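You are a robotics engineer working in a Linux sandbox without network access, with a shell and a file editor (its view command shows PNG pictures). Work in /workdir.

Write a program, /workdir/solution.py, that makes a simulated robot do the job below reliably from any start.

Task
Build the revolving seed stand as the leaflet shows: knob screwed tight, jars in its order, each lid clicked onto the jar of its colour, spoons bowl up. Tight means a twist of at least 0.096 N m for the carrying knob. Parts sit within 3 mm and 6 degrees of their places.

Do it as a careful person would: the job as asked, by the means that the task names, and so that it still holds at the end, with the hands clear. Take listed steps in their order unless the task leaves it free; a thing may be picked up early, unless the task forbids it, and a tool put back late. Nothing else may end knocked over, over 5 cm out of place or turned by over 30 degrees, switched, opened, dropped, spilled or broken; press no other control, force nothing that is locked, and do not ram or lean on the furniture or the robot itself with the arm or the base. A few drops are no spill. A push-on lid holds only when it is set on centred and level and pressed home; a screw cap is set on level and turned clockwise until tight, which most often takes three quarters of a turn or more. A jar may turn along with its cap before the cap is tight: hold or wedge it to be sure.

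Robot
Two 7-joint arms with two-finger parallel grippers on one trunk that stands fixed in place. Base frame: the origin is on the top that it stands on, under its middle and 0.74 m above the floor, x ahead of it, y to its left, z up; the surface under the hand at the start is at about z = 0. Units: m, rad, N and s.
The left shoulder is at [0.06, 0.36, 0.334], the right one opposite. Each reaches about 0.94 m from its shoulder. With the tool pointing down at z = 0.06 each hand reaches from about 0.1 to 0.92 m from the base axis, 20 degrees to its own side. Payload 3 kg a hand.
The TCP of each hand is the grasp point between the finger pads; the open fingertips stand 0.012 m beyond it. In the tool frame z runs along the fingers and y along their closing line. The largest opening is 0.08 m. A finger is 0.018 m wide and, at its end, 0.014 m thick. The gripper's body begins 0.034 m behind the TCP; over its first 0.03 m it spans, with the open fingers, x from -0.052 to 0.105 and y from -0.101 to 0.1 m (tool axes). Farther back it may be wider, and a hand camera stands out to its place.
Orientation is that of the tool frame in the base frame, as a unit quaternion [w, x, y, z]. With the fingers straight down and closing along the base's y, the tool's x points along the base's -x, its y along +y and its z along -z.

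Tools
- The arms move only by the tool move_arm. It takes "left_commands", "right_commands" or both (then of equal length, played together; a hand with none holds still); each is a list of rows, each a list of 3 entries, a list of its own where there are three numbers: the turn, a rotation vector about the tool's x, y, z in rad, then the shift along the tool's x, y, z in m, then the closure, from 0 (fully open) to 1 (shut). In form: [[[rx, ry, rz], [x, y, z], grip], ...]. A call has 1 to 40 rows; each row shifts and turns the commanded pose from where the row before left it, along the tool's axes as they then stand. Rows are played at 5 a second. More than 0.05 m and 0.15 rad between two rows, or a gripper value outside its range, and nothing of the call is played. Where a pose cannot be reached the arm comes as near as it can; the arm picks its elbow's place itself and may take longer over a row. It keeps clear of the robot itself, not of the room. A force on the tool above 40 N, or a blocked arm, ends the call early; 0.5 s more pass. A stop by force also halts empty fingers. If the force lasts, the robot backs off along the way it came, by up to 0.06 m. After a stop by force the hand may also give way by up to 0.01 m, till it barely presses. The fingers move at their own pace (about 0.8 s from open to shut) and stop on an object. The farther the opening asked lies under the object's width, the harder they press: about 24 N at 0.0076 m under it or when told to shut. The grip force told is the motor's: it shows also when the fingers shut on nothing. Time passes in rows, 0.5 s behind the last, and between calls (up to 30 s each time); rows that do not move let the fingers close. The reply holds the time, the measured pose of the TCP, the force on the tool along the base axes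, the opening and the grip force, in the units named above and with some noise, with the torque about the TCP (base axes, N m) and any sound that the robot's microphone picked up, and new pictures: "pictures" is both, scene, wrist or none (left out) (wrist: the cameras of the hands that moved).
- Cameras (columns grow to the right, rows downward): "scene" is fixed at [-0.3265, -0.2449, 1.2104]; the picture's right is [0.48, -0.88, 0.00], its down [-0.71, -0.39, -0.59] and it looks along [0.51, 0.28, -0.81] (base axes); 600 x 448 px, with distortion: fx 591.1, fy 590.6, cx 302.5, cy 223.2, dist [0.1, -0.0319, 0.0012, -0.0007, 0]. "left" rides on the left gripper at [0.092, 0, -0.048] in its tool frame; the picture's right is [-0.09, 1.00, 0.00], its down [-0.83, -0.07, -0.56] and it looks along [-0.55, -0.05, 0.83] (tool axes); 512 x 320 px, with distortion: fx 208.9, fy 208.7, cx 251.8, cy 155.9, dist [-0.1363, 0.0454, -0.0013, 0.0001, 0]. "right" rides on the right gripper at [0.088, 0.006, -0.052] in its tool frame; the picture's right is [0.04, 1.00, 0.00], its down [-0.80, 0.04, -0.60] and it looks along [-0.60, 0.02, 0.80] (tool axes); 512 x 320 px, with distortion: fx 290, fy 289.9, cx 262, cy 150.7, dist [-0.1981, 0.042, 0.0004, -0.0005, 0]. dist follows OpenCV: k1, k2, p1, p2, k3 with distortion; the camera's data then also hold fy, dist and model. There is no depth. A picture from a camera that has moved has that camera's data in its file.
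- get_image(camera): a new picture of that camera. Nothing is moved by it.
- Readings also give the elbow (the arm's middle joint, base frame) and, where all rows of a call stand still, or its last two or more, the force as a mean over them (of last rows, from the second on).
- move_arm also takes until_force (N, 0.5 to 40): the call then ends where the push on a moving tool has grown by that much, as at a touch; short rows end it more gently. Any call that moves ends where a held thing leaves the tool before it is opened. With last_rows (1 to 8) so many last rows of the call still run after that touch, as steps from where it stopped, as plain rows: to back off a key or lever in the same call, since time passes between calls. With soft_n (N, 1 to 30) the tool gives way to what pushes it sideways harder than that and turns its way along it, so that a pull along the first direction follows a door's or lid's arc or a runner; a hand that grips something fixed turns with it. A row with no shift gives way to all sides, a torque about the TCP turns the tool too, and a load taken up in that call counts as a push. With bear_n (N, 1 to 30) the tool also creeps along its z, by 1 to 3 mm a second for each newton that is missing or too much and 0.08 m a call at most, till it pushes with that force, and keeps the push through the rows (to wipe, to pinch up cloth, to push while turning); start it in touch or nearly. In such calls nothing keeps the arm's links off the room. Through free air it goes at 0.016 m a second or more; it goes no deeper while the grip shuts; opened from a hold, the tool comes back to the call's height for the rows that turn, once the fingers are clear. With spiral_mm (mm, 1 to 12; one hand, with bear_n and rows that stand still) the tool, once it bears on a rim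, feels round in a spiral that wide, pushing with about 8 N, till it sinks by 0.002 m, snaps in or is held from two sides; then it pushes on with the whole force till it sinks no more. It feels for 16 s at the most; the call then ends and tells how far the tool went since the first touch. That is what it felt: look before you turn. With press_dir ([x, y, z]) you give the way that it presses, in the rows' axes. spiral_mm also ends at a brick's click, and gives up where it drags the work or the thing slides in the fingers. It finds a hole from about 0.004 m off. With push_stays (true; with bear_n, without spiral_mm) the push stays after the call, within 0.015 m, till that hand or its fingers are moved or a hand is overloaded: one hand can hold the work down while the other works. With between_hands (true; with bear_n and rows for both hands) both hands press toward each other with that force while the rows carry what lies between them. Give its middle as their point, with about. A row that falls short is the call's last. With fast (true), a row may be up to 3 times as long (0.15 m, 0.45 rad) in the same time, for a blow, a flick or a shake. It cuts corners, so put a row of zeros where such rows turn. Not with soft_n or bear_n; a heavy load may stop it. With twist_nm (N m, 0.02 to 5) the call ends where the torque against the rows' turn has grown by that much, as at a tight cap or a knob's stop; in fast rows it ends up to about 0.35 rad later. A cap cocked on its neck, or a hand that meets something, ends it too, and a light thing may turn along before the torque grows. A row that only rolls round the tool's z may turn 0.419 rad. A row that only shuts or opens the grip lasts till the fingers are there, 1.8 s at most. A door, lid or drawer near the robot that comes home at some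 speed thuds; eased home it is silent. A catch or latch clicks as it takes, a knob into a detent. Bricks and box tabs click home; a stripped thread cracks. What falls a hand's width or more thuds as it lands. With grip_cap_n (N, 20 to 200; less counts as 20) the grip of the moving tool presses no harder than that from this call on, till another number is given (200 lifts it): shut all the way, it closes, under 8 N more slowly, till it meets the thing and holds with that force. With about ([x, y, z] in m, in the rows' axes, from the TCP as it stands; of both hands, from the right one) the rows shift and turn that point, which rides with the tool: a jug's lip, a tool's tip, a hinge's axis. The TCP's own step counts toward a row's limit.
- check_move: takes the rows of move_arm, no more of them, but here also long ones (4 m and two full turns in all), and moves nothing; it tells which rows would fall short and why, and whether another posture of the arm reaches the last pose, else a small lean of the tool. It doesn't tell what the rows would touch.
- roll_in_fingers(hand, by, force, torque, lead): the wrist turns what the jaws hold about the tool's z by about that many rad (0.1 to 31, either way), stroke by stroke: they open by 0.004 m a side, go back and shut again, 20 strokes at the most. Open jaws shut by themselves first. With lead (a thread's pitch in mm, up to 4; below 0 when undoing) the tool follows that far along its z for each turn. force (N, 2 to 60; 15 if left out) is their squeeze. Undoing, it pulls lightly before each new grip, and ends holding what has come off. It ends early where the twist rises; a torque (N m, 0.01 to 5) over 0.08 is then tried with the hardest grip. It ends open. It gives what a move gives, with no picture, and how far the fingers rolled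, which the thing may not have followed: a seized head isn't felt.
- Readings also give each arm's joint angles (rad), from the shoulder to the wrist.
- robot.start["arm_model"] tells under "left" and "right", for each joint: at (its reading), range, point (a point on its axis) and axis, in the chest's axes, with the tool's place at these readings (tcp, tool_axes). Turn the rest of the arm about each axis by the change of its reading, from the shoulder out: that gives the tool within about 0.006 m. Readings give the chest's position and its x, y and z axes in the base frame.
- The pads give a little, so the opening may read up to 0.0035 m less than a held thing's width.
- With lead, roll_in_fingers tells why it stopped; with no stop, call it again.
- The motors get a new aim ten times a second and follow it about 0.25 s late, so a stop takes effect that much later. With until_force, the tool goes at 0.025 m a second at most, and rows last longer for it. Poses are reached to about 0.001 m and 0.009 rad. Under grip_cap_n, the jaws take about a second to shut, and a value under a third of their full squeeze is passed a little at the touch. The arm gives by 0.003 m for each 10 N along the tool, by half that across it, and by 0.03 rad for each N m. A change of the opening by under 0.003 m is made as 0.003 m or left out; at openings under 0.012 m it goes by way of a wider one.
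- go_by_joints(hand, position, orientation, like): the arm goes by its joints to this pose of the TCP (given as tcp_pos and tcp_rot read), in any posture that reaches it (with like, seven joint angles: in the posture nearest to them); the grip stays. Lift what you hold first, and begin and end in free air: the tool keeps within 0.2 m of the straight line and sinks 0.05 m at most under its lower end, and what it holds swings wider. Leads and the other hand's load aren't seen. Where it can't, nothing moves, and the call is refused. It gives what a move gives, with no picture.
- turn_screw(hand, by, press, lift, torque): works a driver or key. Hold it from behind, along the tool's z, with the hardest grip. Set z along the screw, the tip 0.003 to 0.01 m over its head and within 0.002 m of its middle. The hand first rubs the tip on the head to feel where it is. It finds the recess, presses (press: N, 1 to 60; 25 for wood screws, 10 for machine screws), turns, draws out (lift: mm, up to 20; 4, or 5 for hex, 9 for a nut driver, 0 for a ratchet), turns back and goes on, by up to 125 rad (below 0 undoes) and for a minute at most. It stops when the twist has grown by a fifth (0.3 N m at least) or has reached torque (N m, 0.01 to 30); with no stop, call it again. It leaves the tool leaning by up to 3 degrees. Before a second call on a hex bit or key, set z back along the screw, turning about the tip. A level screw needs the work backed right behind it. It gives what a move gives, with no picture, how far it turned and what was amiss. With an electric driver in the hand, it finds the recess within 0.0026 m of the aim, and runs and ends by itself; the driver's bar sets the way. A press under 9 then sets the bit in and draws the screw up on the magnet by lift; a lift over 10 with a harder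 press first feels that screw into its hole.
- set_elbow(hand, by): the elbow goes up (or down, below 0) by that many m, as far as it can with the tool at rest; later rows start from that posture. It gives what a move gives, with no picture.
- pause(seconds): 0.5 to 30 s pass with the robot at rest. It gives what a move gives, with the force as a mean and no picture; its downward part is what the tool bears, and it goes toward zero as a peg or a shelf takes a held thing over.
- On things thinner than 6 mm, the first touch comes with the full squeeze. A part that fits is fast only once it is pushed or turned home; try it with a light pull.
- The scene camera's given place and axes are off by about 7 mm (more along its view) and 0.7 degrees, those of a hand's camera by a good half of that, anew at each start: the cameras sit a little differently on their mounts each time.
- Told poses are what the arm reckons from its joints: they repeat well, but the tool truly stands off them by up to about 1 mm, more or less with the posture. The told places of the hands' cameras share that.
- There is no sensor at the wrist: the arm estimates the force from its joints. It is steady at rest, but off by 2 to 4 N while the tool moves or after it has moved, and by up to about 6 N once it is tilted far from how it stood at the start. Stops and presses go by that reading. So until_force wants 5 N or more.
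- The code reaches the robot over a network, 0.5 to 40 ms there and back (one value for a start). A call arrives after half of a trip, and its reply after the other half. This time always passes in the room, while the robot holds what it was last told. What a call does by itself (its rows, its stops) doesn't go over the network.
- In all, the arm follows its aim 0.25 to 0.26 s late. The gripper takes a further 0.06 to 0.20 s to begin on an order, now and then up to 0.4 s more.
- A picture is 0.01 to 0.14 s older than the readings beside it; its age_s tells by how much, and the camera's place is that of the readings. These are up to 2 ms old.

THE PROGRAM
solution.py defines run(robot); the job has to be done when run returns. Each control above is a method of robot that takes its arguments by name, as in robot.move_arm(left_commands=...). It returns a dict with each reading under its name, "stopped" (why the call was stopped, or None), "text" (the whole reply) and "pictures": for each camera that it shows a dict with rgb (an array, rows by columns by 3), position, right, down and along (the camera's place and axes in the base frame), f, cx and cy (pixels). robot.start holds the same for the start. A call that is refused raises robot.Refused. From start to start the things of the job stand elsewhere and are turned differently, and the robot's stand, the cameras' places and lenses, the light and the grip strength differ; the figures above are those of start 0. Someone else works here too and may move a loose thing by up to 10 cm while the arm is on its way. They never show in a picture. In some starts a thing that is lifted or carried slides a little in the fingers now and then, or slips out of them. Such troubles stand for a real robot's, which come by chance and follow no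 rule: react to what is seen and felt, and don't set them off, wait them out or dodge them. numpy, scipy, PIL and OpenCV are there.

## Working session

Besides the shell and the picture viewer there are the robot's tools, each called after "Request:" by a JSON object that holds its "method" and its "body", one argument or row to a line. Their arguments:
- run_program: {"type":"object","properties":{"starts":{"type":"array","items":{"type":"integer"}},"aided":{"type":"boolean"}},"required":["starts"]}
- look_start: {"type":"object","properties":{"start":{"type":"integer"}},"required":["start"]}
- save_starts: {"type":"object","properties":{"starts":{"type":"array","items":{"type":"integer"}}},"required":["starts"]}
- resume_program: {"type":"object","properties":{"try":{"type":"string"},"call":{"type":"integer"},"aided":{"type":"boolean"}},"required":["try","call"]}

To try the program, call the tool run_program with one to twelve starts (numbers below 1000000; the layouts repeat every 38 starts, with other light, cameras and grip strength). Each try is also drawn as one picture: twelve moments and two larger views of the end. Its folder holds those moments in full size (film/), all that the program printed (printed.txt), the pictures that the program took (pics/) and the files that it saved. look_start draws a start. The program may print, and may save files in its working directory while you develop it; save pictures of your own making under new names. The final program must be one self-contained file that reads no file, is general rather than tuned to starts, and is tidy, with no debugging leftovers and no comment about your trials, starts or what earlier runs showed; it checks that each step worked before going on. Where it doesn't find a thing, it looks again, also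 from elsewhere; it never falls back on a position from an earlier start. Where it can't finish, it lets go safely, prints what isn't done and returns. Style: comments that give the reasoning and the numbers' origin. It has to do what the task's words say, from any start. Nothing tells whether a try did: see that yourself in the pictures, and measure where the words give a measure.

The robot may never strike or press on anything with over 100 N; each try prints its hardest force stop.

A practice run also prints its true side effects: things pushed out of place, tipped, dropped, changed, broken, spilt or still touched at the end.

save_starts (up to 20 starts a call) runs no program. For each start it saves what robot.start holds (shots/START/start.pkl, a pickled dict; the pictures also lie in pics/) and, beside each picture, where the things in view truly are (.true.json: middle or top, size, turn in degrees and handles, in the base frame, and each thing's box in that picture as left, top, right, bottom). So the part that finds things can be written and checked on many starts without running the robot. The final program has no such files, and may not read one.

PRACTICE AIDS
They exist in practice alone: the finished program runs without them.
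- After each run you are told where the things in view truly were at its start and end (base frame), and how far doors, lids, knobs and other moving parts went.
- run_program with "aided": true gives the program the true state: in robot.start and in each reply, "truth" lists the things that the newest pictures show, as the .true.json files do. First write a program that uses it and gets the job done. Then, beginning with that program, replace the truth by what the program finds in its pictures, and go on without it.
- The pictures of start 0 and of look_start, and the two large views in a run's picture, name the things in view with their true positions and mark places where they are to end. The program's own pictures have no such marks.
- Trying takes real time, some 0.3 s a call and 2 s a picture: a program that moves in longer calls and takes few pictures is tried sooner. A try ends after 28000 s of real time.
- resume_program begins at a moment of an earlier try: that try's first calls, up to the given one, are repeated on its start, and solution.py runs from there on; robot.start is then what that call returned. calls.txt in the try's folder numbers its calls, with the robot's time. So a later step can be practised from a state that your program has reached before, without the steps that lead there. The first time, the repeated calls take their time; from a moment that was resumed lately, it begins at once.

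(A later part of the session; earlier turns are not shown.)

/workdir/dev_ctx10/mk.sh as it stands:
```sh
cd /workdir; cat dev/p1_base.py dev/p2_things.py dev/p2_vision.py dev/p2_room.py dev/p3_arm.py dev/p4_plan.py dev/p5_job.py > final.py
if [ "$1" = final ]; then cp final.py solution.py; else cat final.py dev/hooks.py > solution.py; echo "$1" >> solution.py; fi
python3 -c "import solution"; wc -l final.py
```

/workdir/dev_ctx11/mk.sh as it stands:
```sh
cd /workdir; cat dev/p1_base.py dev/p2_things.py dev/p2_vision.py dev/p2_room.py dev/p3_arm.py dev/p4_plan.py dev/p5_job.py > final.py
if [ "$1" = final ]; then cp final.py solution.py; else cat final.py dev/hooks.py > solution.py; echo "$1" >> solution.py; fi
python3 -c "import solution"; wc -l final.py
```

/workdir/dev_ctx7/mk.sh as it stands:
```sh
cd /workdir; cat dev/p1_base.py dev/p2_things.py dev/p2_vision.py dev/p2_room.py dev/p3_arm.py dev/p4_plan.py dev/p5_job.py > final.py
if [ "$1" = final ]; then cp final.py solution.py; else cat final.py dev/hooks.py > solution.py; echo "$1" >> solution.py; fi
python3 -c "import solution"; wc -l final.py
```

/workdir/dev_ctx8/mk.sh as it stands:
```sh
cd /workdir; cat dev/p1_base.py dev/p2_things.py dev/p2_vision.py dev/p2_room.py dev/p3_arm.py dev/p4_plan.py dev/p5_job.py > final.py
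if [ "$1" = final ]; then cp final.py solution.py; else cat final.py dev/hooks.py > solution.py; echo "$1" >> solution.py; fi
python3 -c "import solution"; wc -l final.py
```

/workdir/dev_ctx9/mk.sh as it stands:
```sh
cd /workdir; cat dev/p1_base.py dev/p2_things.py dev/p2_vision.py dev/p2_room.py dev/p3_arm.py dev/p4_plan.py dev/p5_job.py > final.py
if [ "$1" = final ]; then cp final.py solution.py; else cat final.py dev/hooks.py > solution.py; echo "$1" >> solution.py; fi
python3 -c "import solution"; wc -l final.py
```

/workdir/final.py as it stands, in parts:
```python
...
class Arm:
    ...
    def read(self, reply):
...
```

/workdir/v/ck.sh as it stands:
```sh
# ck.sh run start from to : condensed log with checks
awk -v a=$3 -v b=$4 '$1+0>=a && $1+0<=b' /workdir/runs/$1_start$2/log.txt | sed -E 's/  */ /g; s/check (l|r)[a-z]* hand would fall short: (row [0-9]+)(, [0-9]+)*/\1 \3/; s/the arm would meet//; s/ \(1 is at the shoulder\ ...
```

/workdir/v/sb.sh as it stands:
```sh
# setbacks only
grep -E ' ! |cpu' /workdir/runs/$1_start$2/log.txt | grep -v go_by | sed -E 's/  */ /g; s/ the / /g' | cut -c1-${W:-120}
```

View /workdir/runs/052_start71/film.png

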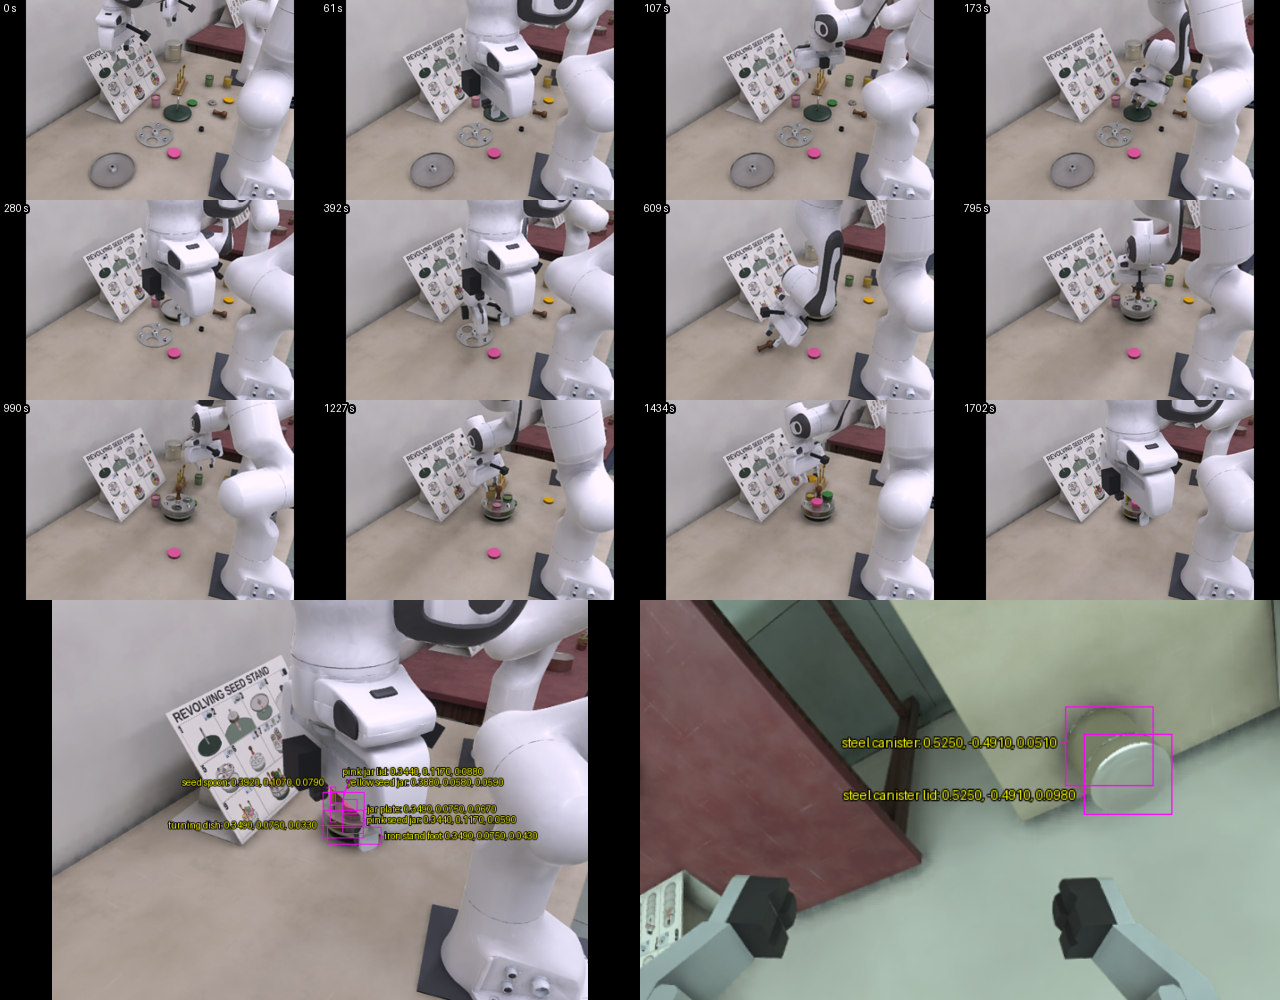

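```bash
cd /workdir; sh dev/mk.sh; awk 'length>120' final.py; python3 -c "import ast;ast.parse(open('solution.py').read())"; df -h /workdir | tail -1
```

```text
2105 final.py
/dev/vda        252G   16G   66G  20% /
```

Request:
{"method": "run_program", "body": {
  "starts": [66,71,76,77,78,79,80,81,82,83,84,85],
  "aided": true
}}

```text
start 66: the program ran to its end; ended at 2003 s after 2103 calls; force stops 3, the hardest at 51 N; side effects: none; picture: runs/053_start66/film.png
truly, at the start (base frame, m): iron stand foot middle [0.319, 0.107, 0.039], turned -111.0 degrees; thrust bearing middle [0.374, -0.016, -0.002], turned -97.0 degrees; turning dish middle [0.342, 0.273, 0.002], turned 84.0 degrees; spacer sleeve middle [0.223, 0.151, 0.001], turned -109.0 degrees; jar plate middle [0.467, 0.503, 0.003], turned 164.0 degrees; green seed jar middle [0.179, -0.252, 0.024], turned 155.0 degrees; yellow seed jar middle [-0.001, 0.185, 0.024], turned 141.0 degrees; pink seed jar middle [0.2, -0.029, 0.024], turned -136.0 degrees; seed spoon middle [0.293, -0.094, 0.052], turned -131.0 degrees; seed spoon middle [0.257, -0.128, 0.052], turned -137.0 degrees; seed spoon middle [0.217, -0.146, 0.052], turned -121.0 degrees; carrying knob middle [0.43, 0.154, 0.007], turned -175.0 degrees; green jar lid middle [0.159, 0.146, -0.001], turned 50.0 degrees; yellow jar lid middle [0.084, -0.127, -0.001], turned 42.0 degrees; pink jar lid middle [0.517, 0.211, -0.001], turned -24.0 degrees; leaflet middle [0.554, -0.055, 0.126], turned -125.0 degrees
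truly, at the end (base frame, m): iron stand foot middle [0.291, 0.046, 0.039], turned -114.0 degrees; turning dish middle [0.29, 0.046, 0.028], turned 81.0 degrees; jar plate middle [0.29, 0.046, 0.062], turned 51.0 degrees; green seed jar middle [0.283, 0.004, 0.054], turned 28.0 degrees; yellow seed jar middle [0.33, 0.061, 0.054], turned -122.0 degrees; pink seed jar middle [0.257, 0.073, 0.054], turned -175.0 degrees; seed spoon middle [0.332, 0.013, 0.074], turned -38.0 degrees; seed spoon middle [0.299, 0.1, 0.074], turned -99.0 degrees; seed spoon middle [0.361, 0.313, -0.003], turned -90.0 degrees; carrying knob middle [0.291, 0.046, 0.102], turned 122.0 degrees; green jar lid middle [0.283, 0.004, 0.084], turned 10.0 degrees; yellow jar lid middle [0.33, 0.061, 0.084], turned 98.0 degrees; pink jar lid middle [0.257, 0.073, 0.084], turned 138.0 degrees; steel canister lid middle [0.275, -0.512, 0.093], turned 125.0 degrees
Not done: spoon 3 30

start 71: the program ran to its end; ended at 1567 s after 1772 calls; force stops 1, the hardest at 71 N; side effects: none; picture: runs/053_start71/film.png
truly, at the start (base frame, m): iron stand foot middle [0.35, 0.075, 0.043], turned -97.0 degrees; thrust bearing middle [0.215, -0.053, 0.003], turned 8.0 degrees; turning dish middle [0.475, 0.449, 0.007], turned 168.0 degrees; spacer sleeve middle [0.23, 0.155, 0.005], turned 96.0 degrees; jar plate middle [0.399, 0.238, 0.008], turned -116.0 degrees; green seed jar middle [0.257, -0.219, 0.029], turned 94.0 degrees; yellow seed jar middle [0.166, -0.234, 0.029], turned 105.0 degrees; pink seed jar middle [0.459, 0.048, 0.029], turned 119.0 degrees; seed spoon middle [0.395, -0.098, 0.057], turned -90.0 degrees; seed spoon middle [0.395, -0.148, 0.057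], turned -90.0 degrees; seed spoon middle [0.392, -0.198, 0.057], turned -123.0 degrees; carrying knob middle [0.171, 0.033, 0.012], turned -14.0 degrees; green jar lid middle [0.304, -0.022, 0.004], turned -3.0 degrees; yellow jar lid middle [0.145, -0.096, 0.004], turned -56.0 degrees; pink jar lid middle [0.3, 0.317, 0.004], turned 31.0 degrees; spoon block middle [0.394, -0.147, 0.014], turned -90.0 degrees
truly, at the end (base frame, m): iron stand foot middle [0.352, 0.076, 0.043], turned -98.0 degrees; turning dish middle [0.352, 0.076, 0.033], turned 110.0 degrees; jar plate middle [0.352, 0.076, 0.067], turned 179.0 degrees; green seed jar middle [0.351, 0.034, 0.059], turned 48.0 degrees; yellow seed jar middle [0.389, 0.097, 0.059], turned 96.0 degrees; pink seed jar middle [0.315, 0.097, 0.059], turned -114.0 degrees; seed spoon middle [0.398, 0.049, 0.079], turned -38.0 degrees; seed spoon middle [0.353, 0.13, 0.079], turned -80.0 degrees; seed spoon middle [0.305, 0.049, 0.079], turned -155.0 degrees; carrying knob middle [0.352, 0.076, 0.107], turned 23.0 degrees; green jar lid middle [0.351, 0.034, 0.088], turned 5.0 degrees; yellow jar lid middle [0.389, 0.097, 0.088], turned 50.0 degrees; pink jar lid middle [0.315, 0.097, 0.088], turned 173.0 degrees; steel canister lid middle [0.525, -0.491, 0.098], turned 135.0 degrees; steel canister middle [0.525, -0.491, 0.051], turned 135.0 degrees
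The stand is built. 0

start 76: the program ran to its end; ended at 1624 s after 1578 calls; force stops 0; side effects: none; picture: runs/053_start76/film.png
truly, at the start (base frame, m): iron stand foot middle [0.393, 0.181, 0.045], turned -107.0 degrees; thrust bearing middle [0.27, 0.127, 0.005], turned -165.0 degrees; turning dish middle [0.359, 0.54, 0.009], turned -106.0 degrees; spacer sleeve middle [0.209, -0.026, 0.007], turned 53.0 degrees; jar plate middle [0.367, 0.347, 0.01], turned 16.0 degrees; green seed jar middle [0.289, 0.239, 0.031], turned -92.0 degrees; yellow seed jar middle [0.363, -0.169, 0.031], turned -23.0 degrees; pink seed jar middle [0.472, 0.119, 0.031], turned 154.0 degrees; seed spoon middle [0.429, 0.025, 0.059], turned -47.0 degrees; seed spoon middle [0.463, -0.012, 0.059], turned -47.0 degrees; seed spoon middle [0.497, -0.049, 0.059], turned -47.0 degrees; carrying knob middle [0.503, 0.304, 0.014], turned -61.0 degrees; green jar lid middle [0.194, 0.07, 0.006], turned 35.0 degrees; yellow jar lid middle [0.193, 0.157, 0.006], turned -147.0 degrees; pink jar lid middle [0.184, -0.126, 0.006], turned 170.0 degrees; steel canister lid middle [0.642, -0.391, 0.1], turned 166.0 degrees
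truly, at the end (base frame, m): iron stand foot middle [0.394, 0.18, 0.045], turned -108.0 degrees; turning dish middle [0.394, 0.181, 0.035], turned -32.0 degrees; jar plate middle [0.394, 0.181, 0.069], turned -39.0 degrees; green seed jar middle [0.409, 0.141, 0.061], turned 88.0 degrees; yellow seed jar middle [0.42, 0.214, 0.061], turned 104.0 degrees; pink seed jar middle [0.352, 0.188, 0.061], turned -105.0 degrees; seed spoon middle [0.447, 0.173, 0.081], turned -13.0 degrees; seed spoon middle [0.374, 0.232, 0.081], turned 107.0 degrees; seed spoon middle [0.36, 0.138, 0.081], turned -139.0 degrees; carrying knob middle [0.394, 0.18, 0.109], turned -60.0 degrees; green jar lid middle [0.409, 0.141, 0.09], turned -87.0 degrees; yellow jar lid middle [0.42, 0.214, 0.09], turned -141.0 degrees; pink jar lid middle [0.352, 0.188, 0.09], turned -88.0 degrees
The stand is built. 0

start 77: the program ran to its end; ended at 1854 s after 1748 calls; force stops 1, the hardest at 40 N; side effects: none; picture: runs/053_start77/film.png
truly, at the start (base frame, m): iron stand foot middle [0.366, 0.052, 0.041], turned -66.0 degrees; thrust bearing middle [0.438, 0.146, 0.001], turned -23.0 degrees; turning dish middle [0.255, 0.476, 0.005], turned -105.0 degrees; spacer sleeve middle [0.134, -0.054, 0.003], turned 13.0 degrees; jar plate middle [0.331, 0.23, 0.006], turned 78.0 degrees; green seed jar middle [0.234, 0.036, 0.027], turned -53.0 degrees; yellow seed jar middle [0.385, -0.086, 0.027], turned 112.0 degrees; pink seed jar middle [0.378, -0.177, 0.027], turned -161.0 degrees; seed spoon middle [0.518, -0.065, 0.055], turned -93.0 degrees; seed spoon middle [0.515, -0.115, 0.055], turned -93.0 degrees; seed spoon middle [0.512, -0.165, 0.055],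 turned -74.0 degrees; carrying knob middle [0.479, 0.085, 0.01], turned 5.0 degrees; green jar lid middle [0.189, -0.044, 0.002], turned 100.0 degrees; yellow jar lid middle [0.134, 0.112, 0.002], turned 174.0 degrees; pink jar lid middle [0.453, -0.308, 0.002], turned -105.0 degrees; leaflet middle [0.606, 0.235, 0.128], turned -76.0 degrees
truly, at the end (base frame, m): iron stand foot middle [0.366, 0.053, 0.041], turned -67.0 degrees; turning dish middle [0.366, 0.053, 0.031], turned -38.0 degrees; jar plate middle [0.366, 0.053, 0.065], turned 77.0 degrees; green seed jar middle [0.395, 0.085, 0.057], turned -47.0 degrees; yellow seed jar middle [0.324, 0.062, 0.057], turned -56.0 degrees; pink seed jar middle [0.379, 0.012, 0.057], turned 175.0 degrees; seed spoon middle [0.329, 0.014, 0.077], turned -140.0 degrees; seed spoon middle [0.419, 0.041, 0.077], turned 73.0 degrees; seed spoon middle [0.35, 0.105, 0.077], turned 110.0 degrees; carrying knob middle [0.366, 0.053, 0.105], turned 8.0 degrees; green jar lid middle [0.395, 0.085, 0.086], turned -143.0 degrees; yellow jar lid middle [0.324, 0.062, 0.086], turned -52.0 degrees; pink jar lid middle [0.379, 0.012, 0.086], turned -136.0 degrees
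The stand is built. 2

start 78: the program ran to its end; ended at 1983 s after 2135 calls; force stops 3, the hardest at 50 N; side effects: none; picture: runs/053_start78/film.png
truly, at the start (base frame, m): iron stand foot middle [0.322, 0.093, 0.038], turned -16.0 degrees; thrust bearing middle [0.181, -0.228, -0.002], turned -15.0 degrees; turning dish middle [0.499, 0.251, 0.002], turned -23.0 degrees; spacer sleeve middle [0.18, 0.151, 0.0], turned -77.0 degrees; jar plate middle [0.624, 0.414, 0.003], turned -126.0 degrees; green seed jar middle [0.076, -0.115, 0.024], turned -155.0 degrees; yellow seed jar middle [0.074, -0.19, 0.024], turned 82.0 degrees; pink seed jar middle [0.172, -0.041, 0.024], turned 97.0 degrees; seed spoon middle [0.413, -0.044, 0.052], turned -127.0 degrees; seed spoon middle [0.383, -0.084, 0.052], turned -127.0 degrees; seed spoon middle [0.353, -0.124, 0.052], turned -127.0 degrees; carrying knob middle [0.15, 0.044, 0.007], turned -24.0 degrees; green jar lid middle [0.423, 0.467, -0.001], turned 108.0 degrees; yellow jar lid middle [0.245, 0.275, -0.001], turned -91.0 degrees; pink jar lid middle [0.231, -0.102, -0.001], turned 18.0 degrees; leaflet middle [0.59, -0.056, 0.125], turned -125.0 degrees
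truly, at the end (base frame, m): iron stand foot middle [0.32, 0.093, 0.038], turned -17.0 degrees; turning dish middle [0.32, 0.092, 0.028], turned -70.0 degrees; jar plate middle [0.32, 0.092, 0.062], turned -176.0 degrees; green seed jar middle [0.323, 0.05, 0.054], turned -15.0 degrees; yellow seed jar middle [0.355, 0.116, 0.054], turned 159.0 degrees; pink seed jar middle [0.281, 0.111, 0.054], turned -163.0 degrees; seed spoon middle [0.274, 0.062, 0.074], turned 25.0 degrees; seed spoon middle [0.368, 0.068, 0.074], turned -13.0 degrees; seed spoon middle [0.315, 0.147, 0.074], turned 101.0 degrees; carrying knob middle [0.32, 0.093, 0.102], turned 78.0 degrees; green jar lid middle [0.323, 0.05, 0.083], turned 51.0 degrees; yellow jar lid middle [0.355, 0.116, 0.083], turned -101.0 degrees; pink jar lid middle [0.281, 0.111, 0.083], turned 23.0 degrees; steel canister lid middle [0.343, -0.49, 0.093], turned 98.0 degrees; steel canister middle [0.342, -0.49, 0.046], turned 98.0 degrees
The stand is built. 5

start 79: the program ran to its end; ended at 1645 s after 1701 calls; force stops 0; side effects: none; picture: runs/053_start79/film.png
truly, at the start (base frame, m): iron stand foot middle [0.346, 0.223, 0.045], turned -87.0 degrees; thrust bearing middle [0.193, 0.288, 0.004], turned -73.0 degrees; turning dish middle [0.157, 0.512, 0.008], turned -72.0 degrees; spacer sleeve middle [0.447, 0.253, 0.007], turned -106.0 degrees; jar plate middle [0.361, 0.41, 0.009], turned -106.0 degrees; green seed jar middle [0.207, 0.081, 0.03], turned -1.0 degrees; yellow seed jar middle [0.106, -0.043, 0.03], turned -13.0 degrees; pink seed jar middle [0.307, -0.01, 0.03], turned 6.0 degrees; seed spoon middle [0.501, 0.034, 0.058], turned -61.0 degrees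; seed spoon middle [0.494, -0.019, 0.058], turned -88.0 degrees; seed spoon middle [0.486, -0.068, 0.058], turned -89.0 degrees; carrying knob middle [0.473, 0.137, 0.013], turned 175.0 degrees; green jar lid middle [0.067, 0.235, 0.005], turned -38.0 degrees; yellow jar lid middle [0.229, -0.056, 0.005], turned -34.0 degrees; pink jar lid middle [0.296, -0.187, 0.005], turned -73.0 degrees; leaflet middle [0.615, 0.243, 0.132], turned -81.0 degrees
truly, at the end (base frame, m): turning dish middle [0.347, 0.223, 0.034], turned -83.0 degrees; jar plate middle [0.347, 0.223, 0.068], turned -152.0 degrees; green seed jar middle [0.367, 0.186, 0.06], turned -101.0 degrees; yellow seed jar middle [0.369, 0.259, 0.06], turned 95.0 degrees; pink seed jar middle [0.304, 0.225, 0.06], turned 159.0 degrees; seed spoon middle [0.319, 0.177, 0.08], turned 43.0 degrees; seed spoon middle [0.401, 0.222, 0.08], turned 4.0 degrees; seed spoon middle [0.322, 0.271, 0.08], turned -59.0 degrees; carrying knob middle [0.347, 0.223, 0.108], turned -4.0 degrees; green jar lid middle [0.367, 0.186, 0.089], turned 49.0 degrees; yellow jar lid middle [0.369, 0.259, 0.089], turned 59.0 degrees; pink jar lid middle [0.304, 0.225, 0.089], turned 60.0 degrees
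The stand is built. 0

start 80: the program ran to its end; ended at 1747 s after 1783 calls; force stops 0; side effects: none; picture: runs/053_start80/film.png
truly, at the start (base frame, m): iron stand foot middle [0.272, 0.111, 0.04], turned -68.0 degrees; thrust bearing middle [0.118, 0.112, 0.0], turned -27.0 degrees; turning dish middle [0.234, 0.519, 0.004], turned -56.0 degrees; spacer sleeve middle [0.373, 0.414, 0.002], turned -4.0 degrees; jar plate middle [0.283, 0.325, 0.005], turned 111.0 degrees; green seed jar middle [0.061, -0.093, 0.026], turned 74.0 degrees; yellow seed jar middle [0.317, -0.073, 0.026], turned 38.0 degrees; pink seed jar middle [0.414, -0.207, 0.026], turned 97.0 degrees; seed spoon middle [0.432, -0.002, 0.054], turned -79.0 degrees; seed spoon middle [0.441, -0.051, 0.054], turned -79.0 degrees; seed spoon middle [0.438, -0.11, 0.054], turned -72.0 degrees; carrying knob middle [0.388, 0.066, 0.009], turned 150.0 degrees; green jar lid middle [0.198, -0.076, 0.001], turned 38.0 degrees; yellow jar lid middle [0.273, -0.164, 0.001], turned 148.0 degrees; pink jar lid middle [0.327, -0.008, 0.001], turned 137.0 degrees; steel canister lid middle [0.658, -0.329, 0.095], turned 152.0 degrees
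truly, at the end (base frame, m): turning dish middle [0.273, 0.111, 0.03], turned -55.0 degrees; jar plate middle [0.272, 0.111, 0.064], turned 153.0 degrees; green seed jar middle [0.315, 0.114, 0.056], turned 109.0 degrees; yellow seed jar middle [0.249, 0.147, 0.056], turned -177.0 degrees; pink seed jar middle [0.253, 0.073, 0.056], turned 42.0 degrees; seed spoon middle [0.301, 0.067, 0.076], turned -42.0 degrees; seed spoon middle [0.218, 0.109, 0.076], turned -170.0 degrees; seed spoon middle [0.297, 0.16, 0.076], turned -102.0 degrees; carrying knob middle [0.273, 0.111, 0.104], turned 37.0 degrees; green jar lid middle [0.315, 0.114, 0.085], turned 88.0 degrees; yellow jar lid middle [0.249, 0.147, 0.085], turned -118.0 degrees; pink jar lid middle [0.253, 0.073, 0.085], turned 126.0 degrees
The stand is built. 1

start 81: the program ran to its end; ended at 1633 s after 1782 calls; force stops 0; side effects: none; picture: runs/053_start81/film.png
truly, at the start (base frame, m): iron stand foot middle [0.379, 0.085, 0.044], turned -143.0 degrees; thrust bearing middle [0.362, 0.422, 0.004], turned -100.0 degrees; turning dish middle [0.358, 0.289, 0.008], turned 115.0 degrees; spacer sleeve middle [0.237, 0.175, 0.006], turned 1.0 degrees; jar plate middle [0.19, 0.555, 0.009], turned -84.0 degrees; green seed jar middle [0.316, -0.042, 0.03], turned -4.0 degrees; yellow seed jar middle [0.364, -0.151, 0.03], turned -79.0 degrees; pink seed jar middle [0.385, -0.023, 0.03], turned 126.0 degrees; seed spoon middle [0.482, -0.071, 0.057], turned -58.0 degrees; seed spoon middle [0.505, -0.124, 0.058], turned -80.0 degrees; seed spoon middle [0.513, -0.173, 0.058], turned -80.0 degrees; carrying knob middle [0.5, 0.073, 0.013], turned -7.0 degrees; green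 jar lid middle [0.159, 0.094, 0.005], turned 175.0 degrees; yellow jar lid middle [0.164, -0.081, 0.005], turned 18.0 degrees; pink jar lid middle [0.259, 0.11, 0.005], turned 16.0 degrees; leaflet middle [0.646, 0.194, 0.131], turned -79.0 degrees
truly, at the end (base frame, m): turning dish middle [0.381, 0.085, 0.034], turned 156.0 degrees; jar plate middle [0.381, 0.086, 0.068], turned -54.0 degrees; green seed jar middle [0.416, 0.11, 0.06], turned 1.0 degrees; yellow seed jar middle [0.342, 0.104, 0.06], turned 50.0 degrees; pink seed jar middle [0.384, 0.043, 0.06], turned 101.0 degrees; seed spoon middle [0.43, 0.064, 0.08], turned -47.0 degrees; seed spoon middle [0.374, 0.139, 0.08], turned 87.0 degrees; seed spoon middle [0.337, 0.053, 0.08], turned -156.0 degrees; carrying knob middle [0.381, 0.085, 0.108], turned -4.0 degrees; green jar lid middle [0.416, 0.11, 0.089], turned 149.0 degrees; yellow jar lid middle [0.342, 0.104, 0.089], turned 134.0 degrees; pink jar lid middle [0.384, 0.043, 0.089], turned 163.0 degrees
The stand is built. 1

start 82: the program ran to its end; ended at 1559 s after 1565 calls; force stops 0; side effects: none; picture: runs/053_start82/film.png
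truly, at the start (base frame, m): iron stand foot middle [0.364, 0.038, 0.041], turned -76.0 degrees; thrust bearing middle [0.425, -0.067, 0.001], turned -101.0 degrees; turning dish middle [0.282, 0.47, 0.005], turned -79.0 degrees; spacer sleeve middle [0.252, 0.097, 0.003], turned -175.0 degrees; jar plate middle [0.369, 0.236, 0.006], turned -17.0 degrees; green seed jar middle [0.081, -0.093, 0.027], turned -81.0 degrees; yellow seed jar middle [0.131, 0.109, 0.027], turned -143.0 degrees; pink seed jar middle [0.29, -0.209, 0.027], turned 47.0 degrees; seed spoon middle [0.393, -0.134, 0.055], turned -79.0 degrees; seed spoon middle [0.403, -0.183, 0.055], turned -79.0 degrees; seed spoon middle [0.412, -0.232, 0.055], turned -97.0 degrees; carrying knob middle [0.264, -0.022, 0.01], turned -20.0 degrees; green jar lid middle [0.481, -0.19, 0.002], turned 67.0 degrees; yellow jar lid middle [0.28, -0.289, 0.002], turned -141.0 degrees; pink jar lid middle [0.469, 0.02, 0.002], turned -121.0 degrees; leaflet middle [0.655, 0.092, 0.129], turned -80.0 degrees
truly, at the end (base frame, m): turning dish middle [0.359, 0.038, 0.031], turned -22.0 degrees; jar plate middle [0.358, 0.038, 0.065], turned -4.0 degrees; green seed jar middle [0.393, 0.013, 0.057], turned -88.0 degrees; yellow seed jar middle [0.362, 0.08, 0.057], turned -107.0 degrees; pink seed jar middle [0.32, 0.019, 0.057], turned -103.0 degrees; seed spoon middle [0.355, -0.016, 0.077], turned -99.0 degrees; seed spoon middle [0.407, 0.061, 0.077], turned 21.0 degrees; seed spoon middle [0.314, 0.067, 0.077], turned 151.0 degrees; carrying knob middle [0.359, 0.038, 0.105], turned 15.0 degrees; green jar lid middle [0.393, 0.013, 0.086], turned -167.0 degrees; yellow jar lid middle [0.362, 0.08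, 0.086], turned -109.0 degrees; pink jar lid middle [0.32, 0.019, 0.086], turned 79.0 degrees
The stand is built. 0

start 83: the program ran to its end; ended at 1519 s after 1657 calls; force stops 1, the hardest at 40 N; side effects: none; picture: runs/053_start83/film.png
truly, at the start (base frame, m): iron stand foot middle [0.322, 0.034, 0.043], turned -99.0 degrees; thrust bearing middle [0.14, 0.03, 0.003], turned 45.0 degrees; turning dish middle [0.508, 0.264, 0.007], turned 89.0 degrees; spacer sleeve middle [0.174, 0.128, 0.005], turned 70.0 degrees; jar plate middle [0.247, 0.461, 0.008], turned 7.0 degrees; green seed jar middle [0.287, 0.134, 0.029], turned -166.0 degrees; yellow seed jar middle [0.055, -0.139, 0.029], turned 157.0 degrees; pink seed jar middle [0.323, -0.222, 0.029], turned -177.0 degrees; seed spoon middle [0.489, -0.08, 0.057], turned -107.0 degrees; seed spoon middle [0.474, -0.128, 0.057], turned -107.0 degrees; seed spoon middle [0.46, -0.176, 0.057], turned -107.0 degrees; carrying knob middle [0.468, 0.136, 0.012], turned -46.0 degrees; green jar lid middle [0.225, -0.128, 0.004], turned -120.0 degrees; yellow jar lid middle [0.225, -0.224, 0.004], turned -23.0 degrees; pink jar lid middle [0.49, 0.041, 0.004], turned 12.0 degrees; leaflet middle [0.678, 0.029, 0.131], turned -103.0 degrees
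truly, at the end (base frame, m): turning dish middle [0.322, 0.033, 0.033], turned 163.0 degrees; jar plate middle [0.321, 0.034, 0.067], turned 33.0 degrees; green seed jar middle [0.364, 0.035, 0.059], turned 64.0 degrees; yellow seed jar middle [0.299, 0.069, 0.059], turned 64.0 degrees; pink seed jar middle [0.303, -0.005, 0.059], turned 128.0 degrees; seed spoon middle [0.267, 0.032, 0.079], turned 174.0 degrees; seed spoon middle [0.351, -0.011, 0.079], turned -41.0 degrees; seed spoon middle [0.346, 0.083, 0.079], turned 59.0 degrees; carrying knob middle [0.322, 0.033, 0.107], turned -174.0 degrees; green jar lid middle [0.364, 0.035, 0.088], turned -55.0 degrees; yellow jar lid middle [0.299, 0.069, 0.088], turned -175.0 degrees; pink jar lid middle [0.303, -0.005, 0.088], turned -60.0 degrees; steel canister lid middle [0.562, -0.482, 0.098], turned 140.0 degrees
The stand is built. 0

start 84: the program ran to its end; ended at 1671 s after 1717 calls; force stops 2, the hardest at 68 N; side effects: none; picture: runs/053_start84/film.png
truly, at the start (base frame, m): iron stand foot middle [0.345, 0.078, 0.036], turned -169.0 degrees; thrust bearing middle [0.42, -0.099, -0.004], turned -135.0 degrees; turning dish middle [0.468, 0.271, 0.0], turned 95.0 degrees; spacer sleeve middle [0.217, 0.114, -0.002], turned -55.0 degrees; jar plate middle [0.277, 0.343, 0.001], turned -80.0 degrees; green seed jar middle [0.184, -0.364, 0.022], turned 71.0 degrees; yellow seed jar middle [0.16, -0.002, 0.022], turned -129.0 degrees; pink seed jar middle [0.284, -0.306, 0.022], turned 90.0 degrees; seed spoon middle [0.446, -0.211, 0.05], turned -101.0 degrees; seed spoon middle [0.437, -0.26, 0.05], turned -120.0 degrees; seed spoon middle [0.428, -0.309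, 0.05], turned -101.0 degrees; carrying knob middle [0.25, -0.067, 0.005], turned 164.0 degrees; green jar lid middle [0.333, -0.165, -0.003], turned 125.0 degrees; yellow jar lid middle [0.052, -0.222, -0.003], turned -35.0 degrees; pink jar lid middle [0.516, -0.274, -0.003], turned -60.0 degrees; steel canister lid middle [0.638, -0.521, 0.091], turned -173.0 degrees
truly, at the end (base frame, m): turning dish middle [0.345, 0.076, 0.026], turned -161.0 degrees; jar plate middle [0.345, 0.076, 0.06], turned -7.0 degrees; green seed jar middle [0.35, 0.119, 0.052], turned -147.0 degrees; yellow seed jar middle [0.306, 0.06, 0.052], turned 128.0 degrees; pink seed jar middle [0.379, 0.051, 0.052], turned 53.0 degrees; seed spoon middle [0.301, 0.109, 0.072], turned 157.0 degrees; seed spoon middle [0.394, 0.098, 0.072], turned 38.0 degrees; seed spoon middle [0.338, 0.023, 0.072], turned -88.0 degrees; carrying knob middle [0.345, 0.076, 0.1], turned 24.0 degrees; green jar lid middle [0.35, 0.119, 0.081], turned -154.0 degrees; yellow jar lid middle [0.306, 0.06, 0.081], turned 132.0 degrees; pink jar lid middle [0.379, 0.051, 0.081], turned 58.0 degrees
The stand is built. 0

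start 85: the program ran to its end; ended at 2171 s after 2038 calls; force stops 1, the hardest at 55 N; side effects: none; picture: runs/053_start85/film.png
truly, at the start (base frame, m): iron stand foot middle [0.343, -0.115, 0.043], turned -100.0 degrees; thrust bearing middle [0.067, -0.076, 0.003], turned -32.0 degrees; turning dish middle [0.362, 0.38, 0.007], turned -113.0 degrees; spacer sleeve middle [0.301, -0.363, 0.005], turned -58.0 degrees; jar plate middle [0.322, 0.071, 0.008], turned 77.0 degrees; green seed jar middle [0.183, -0.091, 0.029], turned 75.0 degrees; yellow seed jar middle [0.217, -0.223, 0.029], turned -104.0 degrees; pink seed jar middle [0.397, -0.463, 0.029], turned -111.0 degrees; seed spoon middle [0.434, -0.277, 0.057], turned -92.0 degrees; seed spoon middle [0.433, -0.323, 0.056], turned -49.0 degrees; seed spoon middle [0.431, -0.377, 0.057], turned -92.0 degrees; carrying knob middle [0.328, -0.22, 0.012], turned -12.0 degrees; green jar lid middle [0.487, 0.092, 0.004], turned 142.0 degrees; yellow jar lid middle [0.458, -0.145, 0.004], turned -74.0 degrees; pink jar lid middle [0.24, -0.124, 0.004], turned 51.0 degrees; leaflet middle [0.63, -0.101, 0.13], turned -97.0 degrees
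truly, at the end (base frame, m): turning dish middle [0.343, -0.115, 0.033], turned -58.0 degrees; jar plate middle [0.343, -0.114, 0.067], turned 59.0 degrees; green seed jar middle [0.381, -0.094, 0.059], turned 148.0 degrees; yellow seed jar middle [0.307, -0.093, 0.059], turned 6.0 degrees; pink seed jar middle [0.343, -0.157, 0.059], turned -146.0 degrees; seed spoon middle [0.345, -0.061, 0.079], turned -93.0 degrees; seed spoon middle [0.389, -0.142, 0.079], turned 147.0 degrees; seed spoon middle [0.295, -0.141, 0.079], turned 133.0 degrees; carrying knob middle [0.343, -0.114, 0.107], turned 172.0 degrees; green jar lid middle [0.381, -0.094, 0.088], turned -160.0 degrees; yellow jar lid middle [0.307, -0.093, 0.088], turned 52.0 degrees; pink jar lid middle [0.343, -0.157, 0.088], turned -53.0 degrees; steel canister lid middle [0.589, -0.618, 0.098], turned 158.0 degrees
The stand is built. 4
```

```bash
cd /workdir; W=135 sh v/sb.sh 053 66 | head -12; for s in 66 71 77 78 83 84 85; do grep "its limit" runs/053_start$s/log.txt | sed -E "s/  */ /g; s/stopped in (row [0-9]+).*limit at ([0-9]+ N).*/\1 \2/; s/^/$s/" | cut -c1-150; done
```

```text
 201 262.9 ! take hand met something on its way to bearing score 0.56 bearing[395. -30.7 0. ]t0.0 err[-1. 0.3 1.4]T0
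 311 413.3 ! lower bearing slipped out of fingers score 0.67 bearing[289. 45. 103.8]t0.1 err[1. 0. 4.2]T2
1164 1330.8 ! PYERROR ~~^^
1166 1331.5 ! survey right arm stopped in row 2 (right hand): arm was blocked score 0.68 pink jar[258.9 71.8 31.3]t0.6 err[1.6 0.8 1.8]
1167 1331.5 ! PYERROR y(np.concatenate([np.linspace(a, b, 2 + int(max(a[2] - b[2], 0) / 9) * (b[2] < 220))[1:]
1171 1335.8 ! PYERROR ~~^^
1173 1336.6 ! survey right arm stopped in row 2 (right hand): arm was blocked score 0.68 pink jar[258.9 71.8 31.3]t0.6 err[1.6 0.8 1.8]
1174 1336.6 ! PYERROR y(np.concatenate([np.linspace(a, b, 2 + int(max(a[2] - b[2], 0) / 9) * (b[2] < 220))[1:]
1178 1340.0 ! PYERROR ~~^^
1184 1346.1 ! PYERROR ~~^^
1188 1349.6 ! PYERROR ~~^^
1192 1353.2 ! PYERROR ~~^^
71 995 661.2 . l 17 {'bear_n': 8} [351.9 76.8 132.3] F [-3. 1. 5.] M -0.12 w 29.4 26.7 row 3 71 N
77 59 80.1 . r 26 {'until_force': 7} [ 287.6 -135.2 7.6] F [ 1. -1. 2.] M 0.04 w 20.0 0.1 row 13 40 N
83 69 74.8 . r 26 {'until_force': 7} [ 372.3 -150.8 10.2] F [-0. -1. 2.] M 0.14 w 20.1 0.2 row 11 40 N
84 684 622.6 . l 17 {'bear_n': 8} [343.9 76.1 125.1] F [-2. 5. 4.] M 0.14 w 29.3 22.4 row 15 68 N
84 709 681.6 . l 17 [345.2 75.1 123.4] F [-5. 5. 4.] M 0.14 w 29.1 19.2 row 17 41 N
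85 648 762.3 . l 34 [ 378.6 -421.5 380.9] F [-0. 9. 0.] M -0.44 w 36.0 0.1 row 7 55 N
85 648 762.3 ! take the left arm row 7 55 N
85 648 762.3 PRINT Setback: the left arm row 7 55 N
```

```bash
cd /workdir; sh v/ck.sh 053 66 1120 1180 | grep -v "^ *[0-9]* [0-9.]* [lr] ," | cut -c1-170 | tail -60; cat runs/053_start66/printed.txt | sort | uniq -c | cut -c1-200
```

```text
1127 1276.6 . r 1 [199.1 -27.9 50.6] F [-1. 1. 0.] M 0.15 w 58.8 0.0 
1128 1277.3 . r 1 [199.7 -28.6 50.4] F [-1. 1. 1.] M 0.13 w 58.8 0.1 
1129 1278.9 . r 1 [200.1 -28.3 50.4] F [-0. 2. -0.] M 0.2 w 40.8 23.9 
1130 1280.6 . r 6 [200.2 -28.3 85.8] F [-1. 1. -1.] M 0.01 w 40.8 23.7 
1132 1283.8 . r 13 [226. 32.7 201.2] F [-1. 0. -2.] M 0.1 w 40.8 24.2 
1133 1283.8 . pic 101
1135 1286.9 . r 12 [286.5 112.3 200.3] F [-2. 1. -1.] M 0.07 w 40.8 23.7 
1136 1286.9 . pic 102
1138 1288.0 . r 3 [256.7 72.5 201.3] F [-1. 2. -0.] M 0.08 w 40.8 23.8 
1138 1288.0 < see_stand 0.69 foot[290.1 46.6 2.9]t0.0 err[-0.9 0.6 2.9]T0 plate yaw -96.7 t0.1 [ 0.01 0.27 58.13]
1140 1292.3 . r 2 [256.7 72.3 201.1] F [-1. 2. -1.] M 0.09 w 40.8 23.8 
1140 1292.3 > see_load [-20.37 0. 53.16] [ 0.35 -0. -0.94]
1141 1292.3 . pic 103
1141 1292.3 < see_load 0.57 [-20.37 0. 53.16] [ 0.35 -0. -0.94] pink jar[256.3 72.5 150.7]t0.1 err[-0.6 0.5 0.2]T0
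1142 1297.6 . r 22 {uf7} [255.1 73.2 115.9] F [-1. 0. -1.] M 0.17 w 40.8 24.0 
1143 1298.3 . r 1 [256.1 72.2 116.8] F [-1. 1. -1.] M 0.1 w 40.8 24.1 
1144 1302.2 . r 17 {uf7} [256.7 72.4 96.8] F [-1. 1. 0.] M 0.17 w 40.8 24.2 
1144 1302.2 < start miss [ 0.7 -0.1 17.1]
1145 1303.8 . r 5 {uf10} [256.5 72.4 84. ] F [-1. 1. 0.] M 0.13 w 40.8 24.2 
1146 1305.7 . r 9 {uf7} [256. 73. 80.1] F [-1. 1. 1.] M -0.02 w 40.8 23.7 stopped in row 7 (right hand): touch
1146 1305.7 < lower felt 0.4
1147 1306.6 . r 1 [256.8 72.3 80.1] F [-1. 2. 1.] M 0.02 w 50.4 0.1 
1148 1308.3 . r 6 [255.9 71.7 140.2] F [-0. 2. -2.] M -0.08 w 50.4 0.1 
1152 1309.6 . r 3 [230.8 29.2 140. ] F [-1. 2. 0.] M 0.04 w 79.6 0.0 
1153 1309.6 . pic 104
1155 1311.7 . r 4 [280.9 115.5 140.9] F [-2. 1. 0.] M -0.07 w 79.6 0.1 
1156 1311.7 . pic 105
1158 1312.8 . r 3 [255.2 72.8 140.6] F [1. 1. 0.] M 0.02 w 79.6 0.0 
1158 1312.8 < see_on_seat True 0.71 pink jar[258.2 71.7 31.1]t0.6 err[0.9 0.7 1.6]T0
1158 1312.8 < see_stand 0.68 foot[290.6 46.5 3.1]t0.1 err[-0.4 0.5 3.1]T0 plate yaw -97.2 t0.3 [ 0.11 -0.02 58.01]
1160 1326.5 . r 38 [ 254. -560.4 374.8] F [0. 2. 0.] M 0.03 w 79.6 0.1 
1161 1327.2 . r 1 [ 254.3 -560.3 374.7] F [-0. 2. 0.] M 0.03 w 79.6 0.0 
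1162 1328.8 ! go_by_joints right [-2.72 1.44 2.39 2.64 -0.77 1.81 0.87] clock: 1328.8
1163 1329.8 ! go_by_joints right [-2.54 1.3 2.29 2.58 -0.82 1.95 0.79] clock: 1329.8
1164 1330.8 ! go_by_joints right [-2.54 1.3 2.29 2.58 -0.82 1.95 0.78] clock: 1330.8
1164 1330.8 ! PYERROR ~~^^
1164 1330.8 PRINT Setback: row 1 steps farther than a row can; nothing moved.
1166 1331.5 . r 6 [ 267.6 -558.7 348.1] F [-2. 1. 0.] M -0.01 w 79.6 0.0 the right wrist leant on something, up to 28 N | hardest press of base, trunk
1166 1331.5 ! survey the right arm stopped in row 2 (right hand): the arm was blocked score 0.68 pink jar[258.9 71.8 31.3]t0.6 err[1.6 0.8 1.8]T0
1166 1331.5 PRINT Setback: the right arm stopped in row 2 (right hand): the arm was blocked.
1167 1331.5 ! PYERROR y(np.concatenate([np.linspace(a, b, 2 + int(max(a[2] - b[2], 0) / 9) * (b[2] < 220))[1:]
1167 1331.5 PRINT Setback: row 1 steps farther than a row can; nothing moved.
1168 1333.1 . r 1 [ 267.6 -558.7 348.1] F [-2. 1. 0.] M -0.01 w 79.6 0.1 hardest press of base, trunk or arm so far: 42 N
1169 1334.0 ! go_by_joints right [-2.54 1.3 2.29 2.58 -0.82 1.95 0.78] clock: 1334.0
1170 1335.0 ! go_by_joints right [-2.53 1.3 2.29 2.58 -0.82 1.95 0.78] clock: 1335.0
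1171 1335.8 ! go_by_joints right [-2.53 1.3 2.29 2.58 -0.82 1.95 0.78] clock: 1335.8
1171 1335.8 ! PYERROR ~~^^
1171 1335.8 PRINT Setback: row 1 steps farther than a row can; nothing moved.
1173 1336.6 . r 6 [ 267.4 -556.5 346.9] F [-1. 1. 0.] M 0.04 w 79.6 0.1 the right wrist leant on something, up to 19 N | hardest press of base, trunk 
1173 1336.6 ! survey the right arm stopped in row 2 (right hand): the arm was blocked score 0.68 pink jar[258.9 71.8 31.3]t0.6 err[1.6 0.8 1.8]T0
1173 1336.6 PRINT Setback: the right arm stopped in row 2 (right hand): the arm was blocked.
1174 1336.6 ! PYERROR y(np.concatenate([np.linspace(a, b, 2 + int(max(a[2] - b[2], 0) / 9) * (b[2] < 220))[1:]
1174 1336.6 PRINT Setback: row 1 steps farther than a row can; nothing moved.
1175 1337.4 . r 1 [ 267.4 -556.5 346.9] F [-1. 1. 0.] M 0.05 w 79.6 0.0 hardest press of base, trunk or arm so far: 42 N
1176 1338.3 ! go_by_joints right [-2.53 1.3 2.29 2.58 -0.81 1.95 0.78] clock: 1338.3
1177 1339.2 ! go_by_joints right [-2.53 1.3 2.29 2.58 -0.81 1.95 0.77] clock: 1339.2
1178 1340.0 ! go_by_joints right [-2.53 1.3 2.29 2.58 -0.81 1.95 0.77] clock: 1340.0
1178 1340.0 ! PYERROR ~~^^
1178 1340.0 PRINT Setback: row 1 steps farther than a row can; nothing moved.
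1180 1341.8 . r 6 [ 266.3 -541.5 466.7] F [-1. 1. 0.] M 0.23 w 79.6 0.1 the right wrist leant on something, up to 8 N | hardest press of base, trunk o
      1 Not done: spoon 3 30
```

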